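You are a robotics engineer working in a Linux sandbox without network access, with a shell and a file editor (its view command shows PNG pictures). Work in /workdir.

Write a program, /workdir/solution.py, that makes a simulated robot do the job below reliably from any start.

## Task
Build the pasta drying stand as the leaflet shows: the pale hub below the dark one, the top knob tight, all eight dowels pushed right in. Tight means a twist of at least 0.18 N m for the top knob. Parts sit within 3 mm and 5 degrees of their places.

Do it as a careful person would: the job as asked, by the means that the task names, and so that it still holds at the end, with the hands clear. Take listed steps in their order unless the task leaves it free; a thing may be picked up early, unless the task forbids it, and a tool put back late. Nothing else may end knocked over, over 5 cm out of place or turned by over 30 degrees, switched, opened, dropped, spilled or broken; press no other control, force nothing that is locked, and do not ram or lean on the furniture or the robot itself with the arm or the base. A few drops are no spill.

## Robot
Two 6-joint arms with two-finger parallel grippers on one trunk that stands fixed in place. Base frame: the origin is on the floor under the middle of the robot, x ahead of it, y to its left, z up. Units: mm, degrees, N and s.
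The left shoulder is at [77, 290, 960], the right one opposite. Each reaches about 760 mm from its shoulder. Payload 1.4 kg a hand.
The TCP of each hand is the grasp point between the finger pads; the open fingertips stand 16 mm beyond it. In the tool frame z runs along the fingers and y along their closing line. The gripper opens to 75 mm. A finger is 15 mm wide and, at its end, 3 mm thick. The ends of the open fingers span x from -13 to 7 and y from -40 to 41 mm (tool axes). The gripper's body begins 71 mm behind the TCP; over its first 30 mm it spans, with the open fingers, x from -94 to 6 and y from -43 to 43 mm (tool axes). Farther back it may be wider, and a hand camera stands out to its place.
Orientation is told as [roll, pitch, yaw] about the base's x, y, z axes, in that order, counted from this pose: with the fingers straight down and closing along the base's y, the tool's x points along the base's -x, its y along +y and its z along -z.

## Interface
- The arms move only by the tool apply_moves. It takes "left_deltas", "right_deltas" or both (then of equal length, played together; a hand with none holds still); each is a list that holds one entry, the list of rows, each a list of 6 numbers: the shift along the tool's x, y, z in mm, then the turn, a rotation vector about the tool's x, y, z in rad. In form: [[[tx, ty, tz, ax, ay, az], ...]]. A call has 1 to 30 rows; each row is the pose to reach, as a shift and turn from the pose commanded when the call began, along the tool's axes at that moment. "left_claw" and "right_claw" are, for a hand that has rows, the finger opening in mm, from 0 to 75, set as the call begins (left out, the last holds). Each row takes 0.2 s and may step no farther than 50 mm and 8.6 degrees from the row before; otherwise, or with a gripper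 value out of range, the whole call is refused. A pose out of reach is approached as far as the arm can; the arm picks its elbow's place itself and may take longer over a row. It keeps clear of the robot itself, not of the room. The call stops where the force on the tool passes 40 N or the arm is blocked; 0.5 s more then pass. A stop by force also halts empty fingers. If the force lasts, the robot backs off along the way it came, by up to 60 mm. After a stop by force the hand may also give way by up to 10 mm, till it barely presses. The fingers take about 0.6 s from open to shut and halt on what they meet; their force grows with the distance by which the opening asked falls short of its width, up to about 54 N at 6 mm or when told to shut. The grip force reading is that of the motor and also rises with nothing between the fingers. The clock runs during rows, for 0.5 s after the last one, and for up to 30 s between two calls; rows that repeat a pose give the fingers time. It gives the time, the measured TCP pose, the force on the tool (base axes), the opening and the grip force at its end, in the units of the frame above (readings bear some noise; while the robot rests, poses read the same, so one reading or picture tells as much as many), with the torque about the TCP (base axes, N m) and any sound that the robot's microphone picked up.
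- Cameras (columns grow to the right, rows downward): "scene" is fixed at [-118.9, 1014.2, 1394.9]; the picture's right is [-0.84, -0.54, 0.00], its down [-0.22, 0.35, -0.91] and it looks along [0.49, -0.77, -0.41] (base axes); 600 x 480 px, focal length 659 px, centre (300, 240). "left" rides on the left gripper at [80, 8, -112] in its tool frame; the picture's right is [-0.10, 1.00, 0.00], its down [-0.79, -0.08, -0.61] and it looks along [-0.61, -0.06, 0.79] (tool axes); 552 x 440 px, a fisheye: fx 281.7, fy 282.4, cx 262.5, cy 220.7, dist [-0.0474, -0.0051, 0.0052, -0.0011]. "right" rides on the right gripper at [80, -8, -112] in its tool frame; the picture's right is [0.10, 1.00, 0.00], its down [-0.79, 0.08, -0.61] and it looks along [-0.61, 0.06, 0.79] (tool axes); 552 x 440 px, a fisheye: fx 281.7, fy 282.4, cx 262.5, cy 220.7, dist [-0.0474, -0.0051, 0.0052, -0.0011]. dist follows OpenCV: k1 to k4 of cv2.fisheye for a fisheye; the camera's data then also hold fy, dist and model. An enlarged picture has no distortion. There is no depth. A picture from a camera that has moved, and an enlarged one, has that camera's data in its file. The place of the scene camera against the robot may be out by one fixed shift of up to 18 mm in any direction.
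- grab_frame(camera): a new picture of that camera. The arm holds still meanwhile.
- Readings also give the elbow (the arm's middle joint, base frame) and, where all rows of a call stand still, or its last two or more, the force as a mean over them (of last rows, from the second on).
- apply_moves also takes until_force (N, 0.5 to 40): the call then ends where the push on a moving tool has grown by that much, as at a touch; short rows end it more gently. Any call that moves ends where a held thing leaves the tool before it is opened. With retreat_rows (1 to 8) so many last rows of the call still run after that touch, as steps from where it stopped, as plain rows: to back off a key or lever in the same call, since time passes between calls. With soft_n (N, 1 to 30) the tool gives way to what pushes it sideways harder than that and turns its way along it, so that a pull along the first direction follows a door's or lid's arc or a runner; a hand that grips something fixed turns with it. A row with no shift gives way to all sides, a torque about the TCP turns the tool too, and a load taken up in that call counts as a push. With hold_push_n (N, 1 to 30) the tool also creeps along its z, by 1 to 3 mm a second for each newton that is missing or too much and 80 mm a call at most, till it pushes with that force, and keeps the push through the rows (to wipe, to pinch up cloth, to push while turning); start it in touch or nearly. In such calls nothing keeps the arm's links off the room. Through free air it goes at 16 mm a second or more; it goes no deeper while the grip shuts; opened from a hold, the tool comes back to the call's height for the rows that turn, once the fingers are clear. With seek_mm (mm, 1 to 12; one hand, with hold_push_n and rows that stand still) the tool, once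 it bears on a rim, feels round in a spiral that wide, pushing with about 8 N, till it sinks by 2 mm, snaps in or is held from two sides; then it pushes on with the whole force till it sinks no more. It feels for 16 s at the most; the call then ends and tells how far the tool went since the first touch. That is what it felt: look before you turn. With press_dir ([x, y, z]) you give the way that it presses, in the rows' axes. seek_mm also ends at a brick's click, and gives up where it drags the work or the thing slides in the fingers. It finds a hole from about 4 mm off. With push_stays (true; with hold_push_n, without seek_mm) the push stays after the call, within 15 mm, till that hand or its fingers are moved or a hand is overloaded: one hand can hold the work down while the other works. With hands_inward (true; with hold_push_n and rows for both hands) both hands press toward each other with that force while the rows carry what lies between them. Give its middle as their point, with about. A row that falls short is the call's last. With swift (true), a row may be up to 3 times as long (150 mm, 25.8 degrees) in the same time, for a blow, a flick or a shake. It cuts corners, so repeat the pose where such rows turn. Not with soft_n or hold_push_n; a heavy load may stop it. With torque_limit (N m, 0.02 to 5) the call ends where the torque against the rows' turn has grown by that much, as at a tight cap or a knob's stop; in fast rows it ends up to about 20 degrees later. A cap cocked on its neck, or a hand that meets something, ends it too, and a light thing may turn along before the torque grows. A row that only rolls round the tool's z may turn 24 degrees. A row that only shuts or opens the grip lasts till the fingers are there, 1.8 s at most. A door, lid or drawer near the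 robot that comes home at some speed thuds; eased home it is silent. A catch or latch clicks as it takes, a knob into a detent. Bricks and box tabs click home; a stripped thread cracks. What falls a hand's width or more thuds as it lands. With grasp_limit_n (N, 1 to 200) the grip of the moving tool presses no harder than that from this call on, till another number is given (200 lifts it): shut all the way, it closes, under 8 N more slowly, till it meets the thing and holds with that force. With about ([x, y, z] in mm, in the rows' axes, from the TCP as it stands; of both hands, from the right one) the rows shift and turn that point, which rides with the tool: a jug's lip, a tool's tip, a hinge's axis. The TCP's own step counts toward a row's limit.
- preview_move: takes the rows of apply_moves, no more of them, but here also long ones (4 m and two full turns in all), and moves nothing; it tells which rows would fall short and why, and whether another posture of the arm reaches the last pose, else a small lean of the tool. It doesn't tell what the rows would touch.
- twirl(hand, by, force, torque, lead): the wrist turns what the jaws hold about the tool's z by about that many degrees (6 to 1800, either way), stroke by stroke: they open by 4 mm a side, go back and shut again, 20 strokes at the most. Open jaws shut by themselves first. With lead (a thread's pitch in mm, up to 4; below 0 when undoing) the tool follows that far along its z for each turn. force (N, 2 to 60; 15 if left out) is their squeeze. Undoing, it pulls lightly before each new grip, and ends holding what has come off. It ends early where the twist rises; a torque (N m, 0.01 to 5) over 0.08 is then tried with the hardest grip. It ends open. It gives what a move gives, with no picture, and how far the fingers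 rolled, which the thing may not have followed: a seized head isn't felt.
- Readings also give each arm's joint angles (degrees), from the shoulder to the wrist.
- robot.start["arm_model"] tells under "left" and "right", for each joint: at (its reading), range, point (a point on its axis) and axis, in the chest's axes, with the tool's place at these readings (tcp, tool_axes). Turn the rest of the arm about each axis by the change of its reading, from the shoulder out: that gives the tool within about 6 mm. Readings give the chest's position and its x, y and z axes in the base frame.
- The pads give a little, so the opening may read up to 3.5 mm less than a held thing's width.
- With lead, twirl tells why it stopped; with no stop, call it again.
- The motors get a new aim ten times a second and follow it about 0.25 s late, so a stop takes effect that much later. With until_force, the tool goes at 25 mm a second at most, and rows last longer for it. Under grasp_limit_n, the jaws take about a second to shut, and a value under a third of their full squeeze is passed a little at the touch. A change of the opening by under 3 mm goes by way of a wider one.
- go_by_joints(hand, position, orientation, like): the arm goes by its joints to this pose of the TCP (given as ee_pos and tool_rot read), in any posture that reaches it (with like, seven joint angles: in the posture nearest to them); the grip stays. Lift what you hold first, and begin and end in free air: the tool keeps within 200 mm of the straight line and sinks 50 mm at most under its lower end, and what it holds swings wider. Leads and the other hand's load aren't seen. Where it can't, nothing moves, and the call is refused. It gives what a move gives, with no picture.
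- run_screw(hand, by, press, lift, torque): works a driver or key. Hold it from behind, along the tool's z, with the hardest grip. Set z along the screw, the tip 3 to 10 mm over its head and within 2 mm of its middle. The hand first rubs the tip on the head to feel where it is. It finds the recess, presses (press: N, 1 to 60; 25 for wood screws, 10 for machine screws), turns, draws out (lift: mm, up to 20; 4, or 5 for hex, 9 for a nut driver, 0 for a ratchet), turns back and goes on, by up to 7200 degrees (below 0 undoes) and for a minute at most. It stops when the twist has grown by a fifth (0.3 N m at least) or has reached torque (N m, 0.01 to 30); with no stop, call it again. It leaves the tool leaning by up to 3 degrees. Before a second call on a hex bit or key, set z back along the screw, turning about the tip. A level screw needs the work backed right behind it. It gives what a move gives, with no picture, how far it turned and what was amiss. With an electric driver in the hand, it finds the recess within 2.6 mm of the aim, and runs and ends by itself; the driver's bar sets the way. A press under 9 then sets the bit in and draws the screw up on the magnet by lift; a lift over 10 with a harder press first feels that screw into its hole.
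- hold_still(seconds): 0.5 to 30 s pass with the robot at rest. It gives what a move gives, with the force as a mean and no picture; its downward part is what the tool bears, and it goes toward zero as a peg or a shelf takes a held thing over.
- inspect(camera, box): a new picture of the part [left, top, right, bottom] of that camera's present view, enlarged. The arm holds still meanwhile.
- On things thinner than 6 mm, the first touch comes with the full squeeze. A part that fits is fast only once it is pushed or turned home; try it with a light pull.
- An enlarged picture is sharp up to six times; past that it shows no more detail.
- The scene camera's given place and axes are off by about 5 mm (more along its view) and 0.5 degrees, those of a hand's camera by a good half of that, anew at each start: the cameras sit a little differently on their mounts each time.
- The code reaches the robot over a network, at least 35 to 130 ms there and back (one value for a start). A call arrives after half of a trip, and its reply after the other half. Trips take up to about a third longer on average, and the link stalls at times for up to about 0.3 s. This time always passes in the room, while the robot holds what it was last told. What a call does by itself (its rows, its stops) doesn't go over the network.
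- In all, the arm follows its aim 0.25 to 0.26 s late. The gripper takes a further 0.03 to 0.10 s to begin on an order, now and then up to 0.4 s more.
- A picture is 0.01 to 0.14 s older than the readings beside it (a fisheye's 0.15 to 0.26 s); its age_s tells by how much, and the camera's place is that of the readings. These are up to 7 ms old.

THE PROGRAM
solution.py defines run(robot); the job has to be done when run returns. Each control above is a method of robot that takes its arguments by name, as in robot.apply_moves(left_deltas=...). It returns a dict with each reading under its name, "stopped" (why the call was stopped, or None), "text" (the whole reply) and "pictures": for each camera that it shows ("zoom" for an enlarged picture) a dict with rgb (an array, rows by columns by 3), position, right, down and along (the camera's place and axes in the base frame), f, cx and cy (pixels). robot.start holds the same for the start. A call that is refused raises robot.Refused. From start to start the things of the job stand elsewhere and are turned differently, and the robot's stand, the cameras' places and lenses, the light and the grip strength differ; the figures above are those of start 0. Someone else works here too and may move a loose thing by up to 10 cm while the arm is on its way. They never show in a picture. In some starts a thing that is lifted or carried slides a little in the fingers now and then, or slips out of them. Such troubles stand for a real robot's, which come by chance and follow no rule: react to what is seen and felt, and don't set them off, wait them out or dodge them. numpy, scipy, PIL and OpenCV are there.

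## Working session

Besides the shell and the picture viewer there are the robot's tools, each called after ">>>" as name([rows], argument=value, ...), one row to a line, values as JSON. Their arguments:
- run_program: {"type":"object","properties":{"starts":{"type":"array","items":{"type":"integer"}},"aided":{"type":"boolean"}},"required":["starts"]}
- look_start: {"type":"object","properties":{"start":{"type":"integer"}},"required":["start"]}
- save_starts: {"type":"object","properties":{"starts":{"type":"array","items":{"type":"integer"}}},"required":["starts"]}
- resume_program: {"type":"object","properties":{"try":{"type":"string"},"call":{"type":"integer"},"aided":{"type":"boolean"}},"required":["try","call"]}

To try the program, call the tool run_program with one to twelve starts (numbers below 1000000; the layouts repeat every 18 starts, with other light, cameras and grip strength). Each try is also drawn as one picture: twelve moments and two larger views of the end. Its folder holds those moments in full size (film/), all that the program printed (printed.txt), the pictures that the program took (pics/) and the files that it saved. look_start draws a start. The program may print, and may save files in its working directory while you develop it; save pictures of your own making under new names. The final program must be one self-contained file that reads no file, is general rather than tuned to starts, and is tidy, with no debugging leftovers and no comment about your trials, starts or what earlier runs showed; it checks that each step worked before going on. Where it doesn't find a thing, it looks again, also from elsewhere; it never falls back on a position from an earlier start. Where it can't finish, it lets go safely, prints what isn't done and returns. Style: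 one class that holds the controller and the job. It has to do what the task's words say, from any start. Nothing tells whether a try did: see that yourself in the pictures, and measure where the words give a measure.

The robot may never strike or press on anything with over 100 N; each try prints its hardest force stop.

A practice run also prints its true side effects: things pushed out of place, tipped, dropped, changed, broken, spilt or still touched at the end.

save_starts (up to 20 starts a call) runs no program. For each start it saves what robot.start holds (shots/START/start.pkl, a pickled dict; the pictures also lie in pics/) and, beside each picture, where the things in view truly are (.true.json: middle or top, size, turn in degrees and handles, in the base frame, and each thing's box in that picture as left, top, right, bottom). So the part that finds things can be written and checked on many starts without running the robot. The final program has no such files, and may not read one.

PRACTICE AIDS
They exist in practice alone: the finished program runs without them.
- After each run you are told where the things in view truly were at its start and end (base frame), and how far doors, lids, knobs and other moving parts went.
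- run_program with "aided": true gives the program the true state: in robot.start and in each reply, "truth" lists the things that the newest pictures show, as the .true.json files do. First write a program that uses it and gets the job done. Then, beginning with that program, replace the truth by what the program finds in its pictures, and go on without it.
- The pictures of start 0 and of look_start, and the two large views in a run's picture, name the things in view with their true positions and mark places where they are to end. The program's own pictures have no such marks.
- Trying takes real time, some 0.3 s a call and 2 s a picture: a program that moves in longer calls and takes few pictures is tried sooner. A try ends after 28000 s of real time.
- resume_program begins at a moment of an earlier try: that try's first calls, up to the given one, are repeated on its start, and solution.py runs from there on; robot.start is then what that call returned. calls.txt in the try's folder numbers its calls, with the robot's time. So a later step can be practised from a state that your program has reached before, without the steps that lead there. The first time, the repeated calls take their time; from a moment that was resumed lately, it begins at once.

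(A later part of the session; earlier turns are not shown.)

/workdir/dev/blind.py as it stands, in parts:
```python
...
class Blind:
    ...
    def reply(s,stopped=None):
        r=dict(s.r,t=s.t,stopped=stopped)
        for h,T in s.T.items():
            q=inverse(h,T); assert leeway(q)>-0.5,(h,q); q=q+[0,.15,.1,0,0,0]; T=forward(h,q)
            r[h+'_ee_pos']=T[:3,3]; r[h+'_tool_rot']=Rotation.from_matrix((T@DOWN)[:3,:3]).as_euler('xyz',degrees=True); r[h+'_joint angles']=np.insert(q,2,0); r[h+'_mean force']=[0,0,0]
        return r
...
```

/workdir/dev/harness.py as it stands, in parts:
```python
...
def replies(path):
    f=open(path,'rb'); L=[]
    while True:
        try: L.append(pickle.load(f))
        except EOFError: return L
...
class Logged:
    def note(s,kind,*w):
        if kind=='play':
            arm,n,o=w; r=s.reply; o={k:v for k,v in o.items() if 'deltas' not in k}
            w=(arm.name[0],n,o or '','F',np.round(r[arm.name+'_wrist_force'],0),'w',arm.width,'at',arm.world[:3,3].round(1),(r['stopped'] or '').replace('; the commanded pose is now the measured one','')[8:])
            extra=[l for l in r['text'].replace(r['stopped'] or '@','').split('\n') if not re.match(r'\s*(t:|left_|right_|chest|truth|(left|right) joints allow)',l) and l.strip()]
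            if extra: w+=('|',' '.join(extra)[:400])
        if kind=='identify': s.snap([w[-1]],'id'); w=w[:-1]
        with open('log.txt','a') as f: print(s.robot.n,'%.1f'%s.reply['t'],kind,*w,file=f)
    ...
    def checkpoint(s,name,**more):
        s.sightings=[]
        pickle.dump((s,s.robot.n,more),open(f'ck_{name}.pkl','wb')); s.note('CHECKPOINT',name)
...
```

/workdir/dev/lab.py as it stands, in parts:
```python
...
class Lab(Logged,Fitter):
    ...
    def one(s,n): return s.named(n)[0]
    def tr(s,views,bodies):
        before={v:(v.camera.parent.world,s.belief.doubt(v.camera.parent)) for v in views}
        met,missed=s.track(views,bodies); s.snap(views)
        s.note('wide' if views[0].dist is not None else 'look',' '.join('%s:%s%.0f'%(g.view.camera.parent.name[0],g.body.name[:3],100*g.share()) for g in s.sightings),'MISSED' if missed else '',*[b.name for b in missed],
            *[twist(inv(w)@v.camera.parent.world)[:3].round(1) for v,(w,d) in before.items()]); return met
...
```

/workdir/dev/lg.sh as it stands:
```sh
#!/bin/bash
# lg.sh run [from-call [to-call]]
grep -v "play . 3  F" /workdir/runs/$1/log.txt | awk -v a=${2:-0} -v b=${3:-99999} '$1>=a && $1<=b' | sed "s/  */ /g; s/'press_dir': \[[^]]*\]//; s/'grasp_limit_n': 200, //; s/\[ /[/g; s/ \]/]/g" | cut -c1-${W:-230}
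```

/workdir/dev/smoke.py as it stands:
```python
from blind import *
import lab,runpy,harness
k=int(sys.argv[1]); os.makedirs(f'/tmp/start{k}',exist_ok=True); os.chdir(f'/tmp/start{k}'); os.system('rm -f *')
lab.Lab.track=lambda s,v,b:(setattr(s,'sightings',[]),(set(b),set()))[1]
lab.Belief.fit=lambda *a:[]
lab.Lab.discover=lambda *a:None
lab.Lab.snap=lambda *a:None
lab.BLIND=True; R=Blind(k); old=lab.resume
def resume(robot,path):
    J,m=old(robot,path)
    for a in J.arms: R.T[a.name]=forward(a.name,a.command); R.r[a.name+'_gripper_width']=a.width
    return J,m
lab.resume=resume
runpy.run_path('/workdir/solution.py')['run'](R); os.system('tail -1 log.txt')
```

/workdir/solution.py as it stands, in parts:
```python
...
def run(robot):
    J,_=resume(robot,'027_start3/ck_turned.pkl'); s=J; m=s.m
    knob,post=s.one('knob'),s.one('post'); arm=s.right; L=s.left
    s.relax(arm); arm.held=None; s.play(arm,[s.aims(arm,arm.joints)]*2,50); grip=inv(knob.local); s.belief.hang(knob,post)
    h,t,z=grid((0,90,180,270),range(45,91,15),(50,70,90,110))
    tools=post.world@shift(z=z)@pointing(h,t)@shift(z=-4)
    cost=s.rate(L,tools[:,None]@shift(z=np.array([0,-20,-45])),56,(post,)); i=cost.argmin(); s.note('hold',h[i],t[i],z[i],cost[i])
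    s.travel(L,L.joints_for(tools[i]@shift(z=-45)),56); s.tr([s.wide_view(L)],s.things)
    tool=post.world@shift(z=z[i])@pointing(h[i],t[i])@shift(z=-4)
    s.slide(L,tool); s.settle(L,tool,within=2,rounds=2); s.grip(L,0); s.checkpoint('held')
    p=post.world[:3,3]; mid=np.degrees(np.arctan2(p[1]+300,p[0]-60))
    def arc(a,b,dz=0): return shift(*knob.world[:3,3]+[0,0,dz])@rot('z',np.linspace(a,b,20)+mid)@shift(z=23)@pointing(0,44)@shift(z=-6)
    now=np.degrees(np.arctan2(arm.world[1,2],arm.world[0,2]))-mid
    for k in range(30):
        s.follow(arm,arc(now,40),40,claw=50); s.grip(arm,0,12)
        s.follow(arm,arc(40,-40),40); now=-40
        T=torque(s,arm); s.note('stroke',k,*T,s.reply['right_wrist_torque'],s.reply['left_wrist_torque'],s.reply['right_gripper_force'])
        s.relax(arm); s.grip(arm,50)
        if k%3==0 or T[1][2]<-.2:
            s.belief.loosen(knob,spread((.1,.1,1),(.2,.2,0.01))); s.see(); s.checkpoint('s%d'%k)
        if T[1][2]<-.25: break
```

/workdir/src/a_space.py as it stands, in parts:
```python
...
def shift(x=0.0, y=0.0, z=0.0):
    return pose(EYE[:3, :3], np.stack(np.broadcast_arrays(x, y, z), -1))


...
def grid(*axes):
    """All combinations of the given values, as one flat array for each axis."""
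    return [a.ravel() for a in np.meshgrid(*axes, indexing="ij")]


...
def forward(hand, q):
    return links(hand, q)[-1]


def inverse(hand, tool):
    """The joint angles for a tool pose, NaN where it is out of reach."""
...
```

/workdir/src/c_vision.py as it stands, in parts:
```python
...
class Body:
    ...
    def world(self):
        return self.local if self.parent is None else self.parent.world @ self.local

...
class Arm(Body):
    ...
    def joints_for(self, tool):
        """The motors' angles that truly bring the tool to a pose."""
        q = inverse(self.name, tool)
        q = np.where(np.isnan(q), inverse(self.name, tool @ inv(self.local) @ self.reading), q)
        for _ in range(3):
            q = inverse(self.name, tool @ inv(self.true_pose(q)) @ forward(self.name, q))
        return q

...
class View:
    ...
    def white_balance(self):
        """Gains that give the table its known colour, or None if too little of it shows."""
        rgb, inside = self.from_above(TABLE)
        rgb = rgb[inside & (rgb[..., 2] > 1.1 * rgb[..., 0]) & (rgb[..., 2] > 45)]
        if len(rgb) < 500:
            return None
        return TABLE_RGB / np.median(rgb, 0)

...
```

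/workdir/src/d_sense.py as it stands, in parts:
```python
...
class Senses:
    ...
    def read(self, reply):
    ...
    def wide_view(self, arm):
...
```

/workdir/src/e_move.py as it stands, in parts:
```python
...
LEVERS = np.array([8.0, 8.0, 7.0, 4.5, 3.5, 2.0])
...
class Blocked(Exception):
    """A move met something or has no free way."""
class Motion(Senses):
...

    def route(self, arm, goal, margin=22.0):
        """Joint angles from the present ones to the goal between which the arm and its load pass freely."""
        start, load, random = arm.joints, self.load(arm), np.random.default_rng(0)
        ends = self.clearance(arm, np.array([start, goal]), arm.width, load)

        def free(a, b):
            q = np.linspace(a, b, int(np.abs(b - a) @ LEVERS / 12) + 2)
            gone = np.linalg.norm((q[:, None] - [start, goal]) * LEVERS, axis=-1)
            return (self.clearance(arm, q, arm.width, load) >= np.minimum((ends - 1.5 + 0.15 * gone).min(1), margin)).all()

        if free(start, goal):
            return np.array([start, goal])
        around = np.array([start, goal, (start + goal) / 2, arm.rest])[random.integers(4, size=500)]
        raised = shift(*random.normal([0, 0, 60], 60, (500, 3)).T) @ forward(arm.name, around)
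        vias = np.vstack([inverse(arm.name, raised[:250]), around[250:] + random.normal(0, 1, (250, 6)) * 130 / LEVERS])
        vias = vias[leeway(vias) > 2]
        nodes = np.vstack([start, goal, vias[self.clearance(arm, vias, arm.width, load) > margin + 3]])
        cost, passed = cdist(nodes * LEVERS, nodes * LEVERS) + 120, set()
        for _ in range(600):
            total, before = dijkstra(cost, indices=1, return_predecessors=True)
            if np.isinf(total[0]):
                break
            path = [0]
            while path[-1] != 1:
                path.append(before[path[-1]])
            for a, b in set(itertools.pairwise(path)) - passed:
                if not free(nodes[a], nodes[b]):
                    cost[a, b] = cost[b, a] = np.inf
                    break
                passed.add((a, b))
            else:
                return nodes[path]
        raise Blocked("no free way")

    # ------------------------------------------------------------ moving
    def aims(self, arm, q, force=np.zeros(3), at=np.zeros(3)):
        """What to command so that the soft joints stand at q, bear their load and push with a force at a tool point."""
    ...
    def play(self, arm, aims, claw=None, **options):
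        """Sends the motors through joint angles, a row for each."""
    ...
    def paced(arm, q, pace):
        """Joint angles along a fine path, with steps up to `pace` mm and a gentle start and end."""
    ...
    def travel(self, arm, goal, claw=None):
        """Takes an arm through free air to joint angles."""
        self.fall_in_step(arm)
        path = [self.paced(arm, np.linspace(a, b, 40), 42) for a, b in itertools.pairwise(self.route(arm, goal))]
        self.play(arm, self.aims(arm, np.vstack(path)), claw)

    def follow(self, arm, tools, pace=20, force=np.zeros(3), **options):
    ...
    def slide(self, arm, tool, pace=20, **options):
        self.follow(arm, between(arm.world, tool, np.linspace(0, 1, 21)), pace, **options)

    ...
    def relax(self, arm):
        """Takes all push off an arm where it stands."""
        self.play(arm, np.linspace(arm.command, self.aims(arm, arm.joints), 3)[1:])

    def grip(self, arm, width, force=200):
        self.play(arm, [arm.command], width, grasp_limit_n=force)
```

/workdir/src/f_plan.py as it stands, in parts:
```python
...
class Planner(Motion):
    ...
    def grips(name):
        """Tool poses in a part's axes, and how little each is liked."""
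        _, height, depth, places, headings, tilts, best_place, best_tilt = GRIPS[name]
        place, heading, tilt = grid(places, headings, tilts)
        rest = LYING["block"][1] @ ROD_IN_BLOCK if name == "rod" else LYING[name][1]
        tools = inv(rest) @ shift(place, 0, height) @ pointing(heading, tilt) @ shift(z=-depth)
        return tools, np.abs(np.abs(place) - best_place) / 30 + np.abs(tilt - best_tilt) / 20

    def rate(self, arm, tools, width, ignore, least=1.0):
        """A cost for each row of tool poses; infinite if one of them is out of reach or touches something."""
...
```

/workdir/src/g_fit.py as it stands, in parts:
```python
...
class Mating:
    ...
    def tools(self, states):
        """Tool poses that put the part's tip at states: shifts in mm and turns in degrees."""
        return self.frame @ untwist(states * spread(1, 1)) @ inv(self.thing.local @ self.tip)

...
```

```bash
cd /workdir; python3 - <<'E'
p='/workdir/src/e_move.py'; s=open(p).read()
s=s.replace('''    def route(self, arm, goal, margin=22.0):''','''    def route(self, arm, goal, margin):''')
s=s.replace('''        vias = np.vstack([inverse(arm.name, raised[:250]), around[250:] + random.normal(0, 1, (250, 6)) * 130 / LEVERS])
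''','''        up, back = grid((0, 40, 90), (0, 40, 90))
        backed = shift(z=up[1:]) @ forward(arm.name, np.array([[start], [goal]])) @ shift(z=-back[1:])
        vias = np.vstack([inverse(arm.name, np.vstack([*backed, raised[:250]])), arm.rest,
                          around[250:] + random.normal(0, 1, (250, 6)) * 130 / LEVERS])
''')
s=s.replace('''        raise Blocked("no free way")
''','''        return None
''')
s=s.replace('''        path = [self.paced(arm, np.linspace(a, b, 40), 42) for a, b in itertools.pairwise(self.route(arm, goal))]
        self.play(arm, self.aims(arm, np.vstack(path)), claw)
''','''        for margin, pace in ((22, 42), (11, 24)):
            if np.isfinite(goal).all() and (route := self.route(arm, goal, margin)) is not None:
                path = [self.paced(arm, np.linspace(a, b, 40), pace) for a, b in itertools.pairwise(route)]
                return self.play(arm, self.aims(arm, np.vstack(path)), claw)
        raise Blocked("no free way")
''')
open(p,'w').write(s)
E
cd dev; time python3 -W ignore smoke.py 3; grep "hold\|stroke 1 " /tmp/start3/log.txt
```

```text
682 310.3 play r 1 {'grasp_limit_n': 200, 'right_claw': 50.0} F [-0. -1. -0.] w 50.0 at [ 409.7   59.4 1066.2] 
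476 2.0 hold 270 75 110 1.6266219734012561
495 29.6 stroke 1 [-0. -0. -0.] [ 0. -0.  0.] [ 0. -0.  0. -0.  0.  0.] [0.02, -0.02, 0.01] [0.0, -0.01, -0.04] 0.0
real	0m8.432s
user	0m8.002s
sys	0m0.224s
```

>>> resume_program(try="027_start3", call=474, aided=true)

```text
start 3: the program ran to its end; ended at 642 s after 17 calls; force stops 0; side effects: tree post is still touched; tree hub low is still touched; picture: runs/028_start3/film.png
truly, at the start (base frame, mm): drilled foot bar middle [442.0, 62.0, 755.0], turned 168.0 degrees; cross bar middle [540.0, 191.0, 755.0], turned -178.0 degrees; post middle [527.0, -168.0, 753.0], turned -85.0 degrees; lifting rod middle [498.0, -385.0, 818.0], turned -143.0 degrees; pale hub middle [360.0, -260.0, 754.0], turned 176.0 degrees; dowel middle [416.0, 400.0, 757.0], turned 175.0 degrees; dowel middle [458.0, 396.0, 757.0], turned 175.0 degrees; dowel middle [499.0, 392.0, 757.0], turned 175.0 degrees; dowel middle [541.0, 388.0, 757.0], turned 175.0 degrees; dark hub middle [460.0, -286.0, 754.0], turned -110.0 degrees; dowel middle [583.0, 384.0, 757.0], turned 175.0 degrees; dowel middle [625.0, 380.0, 757.0], turned 175.0 degrees; dowel middle [667.0, 376.0, 757.0], turned 175.0 degrees; dowel middle [709.0, 372.0, 757.0], turned 175.0 degrees; spacer middle [538.0, -57.0, 760.0], turned 47.0 degrees; cover disc middle [552.0, -274.0, 745.0], turned -120.0 degrees
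truly, at the end (base frame, mm): drilled foot bar middle [412.0, 62.0, 755.0], turned 167.0 degrees; cross bar middle [413.0, 62.0, 755.0], turned 77.0 degrees; post middle [415.0, 60.0, 895.0], turned -14.0 degrees; lifting rod middle [310.0, 86.0, 815.0], turned -59.0 degrees; pale hub middle [416.0, 59.0, 944.0], turned 165.0 degrees; dowel middle [416.0, 400.0, 757.0], turned 175.0 degrees; dowel middle [458.0, 396.0, 757.0], turned 175.0 degrees; dowel middle [541.0, 388.0, 757.0], turned 175.0 degrees; dark hub middle [417.0, 57.0, 1012.0], turned -14.0 degrees; dowel middle [583.0, 384.0, 757.0], turned 175.0 degrees; dowel middle [625.0, 380.0, 757.0], turned 175.0 degrees; dowel middle [667.0, 376.0, 757.0], turned 175.0 degrees; dowel middle [708.0, 372.0, 757.0], turned 175.0 degrees; spacer middle [416.0, 58.0, 978.0], turned 76.0 degrees; cover disc middle [417.0, 57.0, 1031.0], turned -104.0 degrees; top knob middle [417.0, 57.0, 1057.0], turned -71.0 degrees
```

```bash
cd /workdir; W=170 dev/lg.sh 028_start3 447 | grep  "stroke\|SEEN\|heard\|CHECK" | sed 's/SEEN \(\[[^]]*\]\) \[[^]]*\]/SEEN \1/'
```

```text
481 627.9 CHECKPOINT held
484 637.2 stroke 0 [7.5 17. 11.7] [-3.63 3.77 -2.59] [0.4 1.21 -1.03 0.24 -0.02 0.25] [0.02, -0.11, 0.05] [-0.01, -0.22, 0.06] 14.0
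491 640.4 SEEN [0.64 -0.53 -8.57 -0.39 0.55 -58.29] foot [412. 60.]
491 640.4 CHECKPOINT s0
```

```bash
cd /workdir; python3 - <<'E'
s=open('solution.py').read()
s=s.replace("(50,70,90,110)","(50,70,85)")
s=s.replace("*T,s.reply","T[2],s.reply").replace("if k%3==0 or T[1][2]<-.2:","if k%4==0 or tz>.2:").replace("if T[1][2]<-.25: break","if tz>.25: break")
s=s.replace("        s.relax(arm); s.grip(arm,50)","        tz=abs(s.reply['right_wrist_torque'][2]); s.relax(arm); s.grip(arm,50); s.note('truth',[(t['name'],t['centre'],t['yaw']) for t in s.reply.get('truth',[]) if t['name'] in ('top knob','dark hub')])")
open('solution.py','w').write(s)
E
cd dev; python3 -W ignore smoke.py 3; grep "hold" /tmp/start3/log.txt; python3 -c "
from harness import *
L=replies('/workdir/runs/028_start3/replies.pkl')
for x in L[-8:]: print(x[0],x[1],[(t['name'],t['centre'],t['yaw']) for t in x[3].get('truth',[]) if t['name'] in ('top knob','dark hub')])
print([t for t in L[-1][3]['truth'] if t['name']=='top knob'])"
```

```text
476 2.0 hold 0 45 50 inf
484 apply_moves [('dark hub', [416.0, 57.0, 1012.0], -14.0)]
485 apply_moves [('dark hub', [417.0, 57.0, 1012.0], -14.0)]
486 apply_moves [('dark hub', [417.0, 57.0, 1012.0], -14.0)]
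487 hold_still [('dark hub', [417.0, 57.0, 1012.0], -14.0)]
488 grab_frame [('dark hub', [417.0, 57.0, 1012.0], -14.0)]
489 grab_frame [('dark hub', [417.0, 57.0, 1012.0], -14.0), ('top knob', [417.0, 57.0, 1057.0], -71.0)]
490 inspect [('dark hub', [417.0, 57.0, 1012.0], -14.0), ('top knob', [417.0, 57.0, 1057.0], -71.0)]
491 inspect [('dark hub', [417.0, 57.0, 1012.0], -14.0), ('top knob', [417.0, 57.0, 1057.0], -71.0)]
[{'name': 'top knob', 'centre': [417.0, 57.0, 1057.0], 'size': [34.0, 34.0, 31.0], 'yaw': -71.0, 'tilt': 1, 'foot_top_z': [1041.0, 1073.0]}]Traceback (most recent call last):
  File "/workdir/dev/smoke.py", line 14, in <module>
    runpy.run_path('/workdir/solution.py')['run'](R); os.system('tail -1 log.txt')
    ~~~~~~~~~~~~~~~~~~~~~~~~~~~~~~~~~~~~~~~~~~~~~^^^
  File "/workdir/solution.py", line 15, in run
    s.travel(L,L.joints_for(tools[i]@shift(z=-45)),56); s.tr([s.wide_view(L)],s.things)
    ~~~~~~~~^^^^^^^^^^^^^^^^^^^^^^^^^^^^^^^^^^^^^^^^^^
  File "/workdir/src/e_move.py", line 159, in travel
    raise Blocked("no free way")
e_move.Blocked: no free way
```

```bash
cd /workdir; python3 - <<'E'
s=open('solution.py').read()
a=s.index("    h,t,z=grid"); b=s.index("    s.slide(L,tool)")
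s=s[:a]+'''    bars=[s.one('foot'),s.one('cross')]; local=s.grips('foot')[0]; tools=np.vstack([b.world@local for b in bars])
    cost=s.rate(L,tools[:,None]@shift(z=np.array([0,-20,-45])),68,bars,8); i=cost.argmin(); s.note('hold',tools[i][:3,2:].T,cost[i])
    s.travel(L,L.joints_for(tools[i]@shift(z=-45)),68); s.tr([s.wide_view(L)],s.things)
    tool=np.vstack([b.world@local for b in bars])[i]
'''+s[b:]
s=s.replace("s.grip(arm,50); s.note","s.grip(arm,50); s.note").replace("; s.note('truth',[(t['name'],t['centre'],t['yaw']) for t in s.reply.get('truth',[]) if t['name'] in ('top knob','dark hub')])","")
s=s.replace("s.checkpoint('s%d'%k)","s.checkpoint('s%d'%k); s.note('truth',[(t['centre'],t['yaw']) for t in s.robot.last.get('truth',[]) if t['name'] in ('top knob','dark hub')])")
open('solution.py','w').write(s)
E
cd dev; python3 -W ignore smoke.py 3; grep -A1 "hold" /tmp/start3/log.txt
```

```text
664 308.9 play r 1 {'grasp_limit_n': 200, 'right_claw': 50.0} F [-0. -1. -0.] w 50.0 at [ 409.7   59.4 1066.2] 
476 2.0 hold [[ -0.06  -0.26  -0.96]
 [439.75 175.15 759.77]] 0.49989380270418676
```

>>> resume_program(try="027_start3", call=474, aided=true)

```text
start 3: the program crashed; ended at 983 s after 193 calls; force stops 0; side effects: tree cross is still touched; tree knob is still touched; picture: runs/029_start3/film.png
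truly, at the start (base frame, mm): drilled foot bar middle [442.0, 62.0, 755.0], turned 168.0 degrees; cross bar middle [540.0, 191.0, 755.0], turned -178.0 degrees; post middle [527.0, -168.0, 753.0], turned -85.0 degrees; lifting rod middle [498.0, -385.0, 818.0], turned -143.0 degrees; pale hub middle [360.0, -260.0, 754.0], turned 176.0 degrees; dowel middle [416.0, 400.0, 757.0], turned 175.0 degrees; dowel middle [458.0, 396.0, 757.0], turned 175.0 degrees; dowel middle [499.0, 392.0, 757.0], turned 175.0 degrees; dowel middle [541.0, 388.0, 757.0], turned 175.0 degrees; dark hub middle [460.0, -286.0, 754.0], turned -110.0 degrees; dowel middle [583.0, 384.0, 757.0], turned 175.0 degrees; dowel middle [625.0, 380.0, 757.0], turned 175.0 degrees; dowel middle [667.0, 376.0, 757.0], turned 175.0 degrees; dowel middle [709.0, 372.0, 757.0], turned 175.0 degrees; spacer middle [538.0, -57.0, 760.0], turned 47.0 degrees; cover disc middle [552.0, -274.0, 745.0], turned -120.0 degrees
truly, at the end (base frame, mm): drilled foot bar middle [413.0, 61.0, 755.0], turned 167.0 degrees; cross bar middle [412.0, 61.0, 755.0], turned 77.0 degrees; post middle [407.0, 60.0, 895.0], turned -13.0 degrees; lifting rod middle [311.0, 85.0, 815.0], turned -59.0 degrees; pale hub middle [405.0, 60.0, 944.0], turned 167.0 degrees; dowel middle [416.0, 400.0, 757.0], turned 175.0 degrees; dowel middle [458.0, 396.0, 757.0], turned 175.0 degrees; dowel middle [499.0, 392.0, 757.0], turned 175.0 degrees; dowel middle [541.0, 388.0, 757.0], turned 175.0 degrees; dark hub middle [402.0, 59.0, 1012.0], turned -14.0 degrees; dowel middle [583.0, 384.0, 757.0], turned 175.0 degrees; dowel middle [625.0, 380.0, 757.0], turned 175.0 degrees; dowel middle [667.0, 376.0, 757.0], turned 175.0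 degrees; dowel middle [708.0, 372.0, 757.0], turned 175.0 degrees; spacer middle [404.0, 59.0, 978.0], turned 77.0 degrees; cover disc middle [402.0, 59.0, 1031.0], turned -104.0 degrees
Traceback (most recent call last):
  File "solution.py", line 24, in run
    tz=abs(s.reply['right_wrist_torque'][2]); s.relax(arm); s.grip(arm,50)
                                              ~~~~~~~^^^^^
  File "/workdir/src/e_move.py", line 207, in relax
    self.play(arm, np.linspace(arm.command, self.aims(arm, arm.joints), 3)[1:])
    ~~~~~~~~~^^^^^^^^^^^^^^^^^^^^^^^^^^^^^^^^^^^^^^^^^^^^^^^^^^^^^^^^^^^^^^^^^^
  File "/workdir/src/e_move.py", line 123, in play
    raise Blocked(reply["stopped"] or "out of reach")
e_move.Blocked: stopped in row 2 (right hand): the held thing left the tool; the commanded pose is now the measured one
```

```bash
cd /workdir; W=170 dev/lg.sh 029_start3 447 | grep  "stroke\|SEEN\|heard\|truth" | sed 's/SEEN \(\[[^]]*\]\) \[[^]]*\]/SEEN \1/'
```

```text
485 632.6 stroke 0 [0.32 1.32 -0.52 0.13 0.12 0.15] [0.02, -0.03, 0.04] [-0.01, -0.01, 0.0] 9.7
491 636.0 SEEN [0.27 -0.53 -8.58 -0.04 0.46 -58.03] foot [411.7 59.1]
491 636.0 truth [([413.0, 62.0, 1012.0], -14.0)]
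494 646.6 stroke 1 [0.21 1.39 -1. 0.17 0.03 0.15] [-0.01, -0.04, 0.1] [-0.03, 0.0, 0.01] 13.5
499 658.3 stroke 2 [0.23 1.41 -1.16 0.14 0.14 0.1] [0.03, 0.09, 0.08] [-0.06, -0.01, -0.06] 15.0
504 669.7 stroke 3 [0.27 1.34 -0.69 0.13 0.07 0.11] [-0.05, 0.0, 0.08] [0.04, -0.07, 0.0] 10.6
509 681.0 stroke 4 [0.25 0.87 -0.19 0.05 0.12 0.07] [0.04, 0.06, 0.05] [-0.01, -0.01, -0.02] 16.2
515 684.2 SEEN [0.38 -0.59 -9.48 -0.04 0.23 -58.09] foot [412.2 59.8]
515 684.2 truth [([413.0, 62.0, 1012.0], -14.0)]
518 694.6 stroke 5 [0.22 0.85 -0.89 0.12 0.09 0.14] [0.05, -0.08, 0.04] [0.02, -0.03, -0.01] 10.8
523 705.9 stroke 6 [0.15 1.44 -1.21 0.16 0.03 0.14] [0.03, -0.09, 0.07] [0.11, -0.02, 0.02] 10.9
528 717.2 stroke 7 [0.21 1.11 -1.22 0.11 0.09 0.06] [0.02, -0.03, 0.04] [-0.01, -0.01, -0.02] 14.2
533 728.6 stroke 8 [0.43 1.35 -0.72 0.13 0.03 0.23] [-0.16, 0.05, 0.06] [-0.07, 0.01, 0.02] 14.6
539 731.8 SEEN [0.4 -0.6 -10.41 -0.05 0.1 -58.12] foot [412.4 59.9]
539 731.8 truth [([413.0, 62.0, 1012.0], -14.0)]
542 742.2 stroke 9 [0.43 0.11 0.13 0.03 0.2 0.09] [0.03, 0.01, 0.06] [-0.09, -0.01, 0.04] 11.2
547 753.7 stroke 10 [0.29 1.21 -0.83 0.11 0.06 0.15] [-0.04, -0.06, 0.03] [-0.03, -0.03, -0.01] 14.7
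552 764.8 stroke 11 [0.2 1.19 -1.15 0.13 0.11 0.11] [0.01, -0.04, 0.08] [0.06, 0.02, 0.02] 7.2
557 776.2 stroke 12 [0.31 1.26 -0.79 0.13 0.06 0.16] [0.03, -0.07, 0.07] [0.06, -0.01, -0.01] 14.6
563 779.4 SEEN [0.43 -0.57 -11.31 -0.09 0.07 -58.21] foot [412.3 59.8]
563 779.4 truth [([413.0, 61.0, 1012.0], -15.0)]
566 789.7 stroke 13 [0.43 1.46 -0.94 0.14 0.09 0.21] [0.0, -0.06, 0.03] [0.05, 0.01, -0.02] 14.9
571 801.0 stroke 14 [0.31 1.04 -0.72 0.11 0.13 0.14] [0.08, -0.03, 0.06] [0.05, 0.0, 0.01] 11.6
576 812.1 stroke 15 [0.27 0.59 -0.09 0.03 0.1 0.07] [0.06, -0.09, 0.06] [0.06, -0.04, -0.08] 14.5
581 823.6 stroke 16 [0.33 0.61 -0.02 0.05 0.09 0.08] [0.0, -0.01, 0.01] [-0.05, 0.05, -0.1] 11.1
587 826.8 SEEN [0.4 -0.62 -12.25 0.05 0.28 -58.21] foot [412.2 59.7]
587 826.8 truth [([413.0, 61.0, 1012.0], -15.0)]
590 837.4 stroke 17 [0.3 0.9 -0.64 0.09 0.08 0.21] [-0.02, -0.09, 0.05] [0.05, -0.02, -0.01] 11.4
595 848.9 stroke 18 [0.15 1.42 -1.75 0.19 0.07 0.13] [0.06, -0.07, 0.03] [0.0, -0.01, -0.01] 10.6
600 860.0 stroke 19 [0.26 1.13 -0.45 0.11 0.04 0.17] [-0.03, -0.01, 0.05] [0.07, 0.02, -0.01] 15.7
605 871.5 stroke 20 [0.22 1.04 -0.72 0.1 0.09 0.12] [0.08, -0.07, 0.03] [0.07, -0.03, -0.03] 10.8
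611 874.7 SEEN [0.39 -0.61 -13.13 0. 0.23 -58.28] foot [412.1 59.9]
611 874.7 truth [([413.0, 61.0, 1012.0], -15.0)]
614 885.0 stroke 21 [0.28 1.42 -1.46 0.14 0.06 0.11] [0.04, -0.07, 0.05] [0.01, 0.0, 0.0] 15.4
619 896.3 stroke 22 [0.28 1.04 -0.88 0.11 0.13 0.14] [-0.03, -0.01, 0.06] [0.03, -0.05, 0.0] 15.2
624 907.5 stroke 23 [0.2 0.85 -0.45 0.09 0.08 0.08] [0.06, -0.05, 0.04] [0.01, -0.02, -0.02] 14.8
629 918.8 stroke 24 [0.16 0.94 -0.42 0.06 0.07 0.11] [0.03, -0.02, 0.1] [-0.02, -0.03, 0.01] 7.6
635 921.9 SEEN [0.45 -0.55 -14.04 -0.05 0.2 -58.34] foot [412.1 59.8]
635 921.9 truth [([413.0, 61.0, 1012.0], -15.0)]
638 932.2 stroke 25 [0.23 0.47 -0.31 0.04 0.14 0.05] [0.06, 0.01, 0.03] [0.06, -0.02, 0.04] 15.0
643 943.7 stroke 26 [0.08 1.29 -1.24 0.2 0.12 0.25] [0.06, -0.07, 0.25] [0.02, 0.02, -0.12] 13.4
649 946.8 SEEN [0.42 -0.71 -14.3 0.04 0.2 -58.3] foot [412. 59.7]
649 946.8 truth [([413.0, 61.0, 1012.0], -15.0)]
652 956.9 stroke 27 [0.6 1.31 -0.73 0.29 0.04 0.13] [-0.11, 0.07, 0.01] [-0.18, 0.04, -0.05] 10.5
657 968.2 stroke 28 [0.11 1.09 -0.92 0.09 0.13 0.15] [0.0, -0.01, 0.12] [0.03, 0.0, -0.03] 7.2
663 971.9 SEEN [0.54 -0.89 -14.33 0.03 0.18 -58.33] foot [412.1 59.5]
663 971.9 truth [([413.0, 61.0, 1012.0], -15.0)]
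666 982.2 stroke 29 [0.56 0.96 0.59 0.25 -0.09 0.06] [0.03, -0.01, 0.02] [0.0, -0.1, 0.02] 0.3
```

```bash
cd /workdir; ls; wc -l src/*.py dev/*.py; ls runs
```

```text
dev
old
pics
runs
shots
solution.py
src
start0
v
   172 src/a_space.py
   213 src/b_shapes.py
   415 src/c_vision.py
   200 src/d_sense.py
   210 src/e_move.py
    94 src/f_plan.py
    89 src/g_fit.py
    12 dev/a3.py
    30 dev/blind.py
    26 dev/exp1.py
    47 dev/exp2.py
    45 dev/exp3.py
    14 dev/exp4.py
    88 dev/geo.py
    37 dev/geofit.py
    69 dev/harness.py
    92 dev/kin.py
    19 dev/kin0.py
    96 dev/lab.py
    20 dev/lay.py
    14 dev/smoke.py
    12 dev/t1.py
    24 dev/t10.py
    15 dev/t11.py
    14 dev/t12.py
    37 dev/t13.py
    27 dev/t14.py
    26 dev/t15.py
     9 dev/t16.py
    16 dev/t17.py
    15 dev/t18.py
     7 dev/t19.py
    32 dev/t2.py
     5 dev/t20.py
    24 dev/t3.py
    34 dev/t4.py
    28 dev/t5.py
    28 dev/t6.py
    28 dev/t7.py
    38 dev/util.py
   344 dev/vis.py
  2765 total
002_start2
003_start8
004_start8
005_start3
005_start8
006_start12
006_start3
006_start5
006_start8
007_start8
008_start3
008_start8
009_start3
009_start8
010_start3
010_start8
011_start0
011_start1
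011_start10
011_start14
011_start15
011_start17
011_start4
011_start6
012_start3
013_start3
013_start8
014_start3
015_start3
016_start3
017_start3
018_start3
019_start3
020_start3
021_start3
022_start3
023_start3
024_start3
025_start3
026_start3
027_start3
028_start3
029_start3
```

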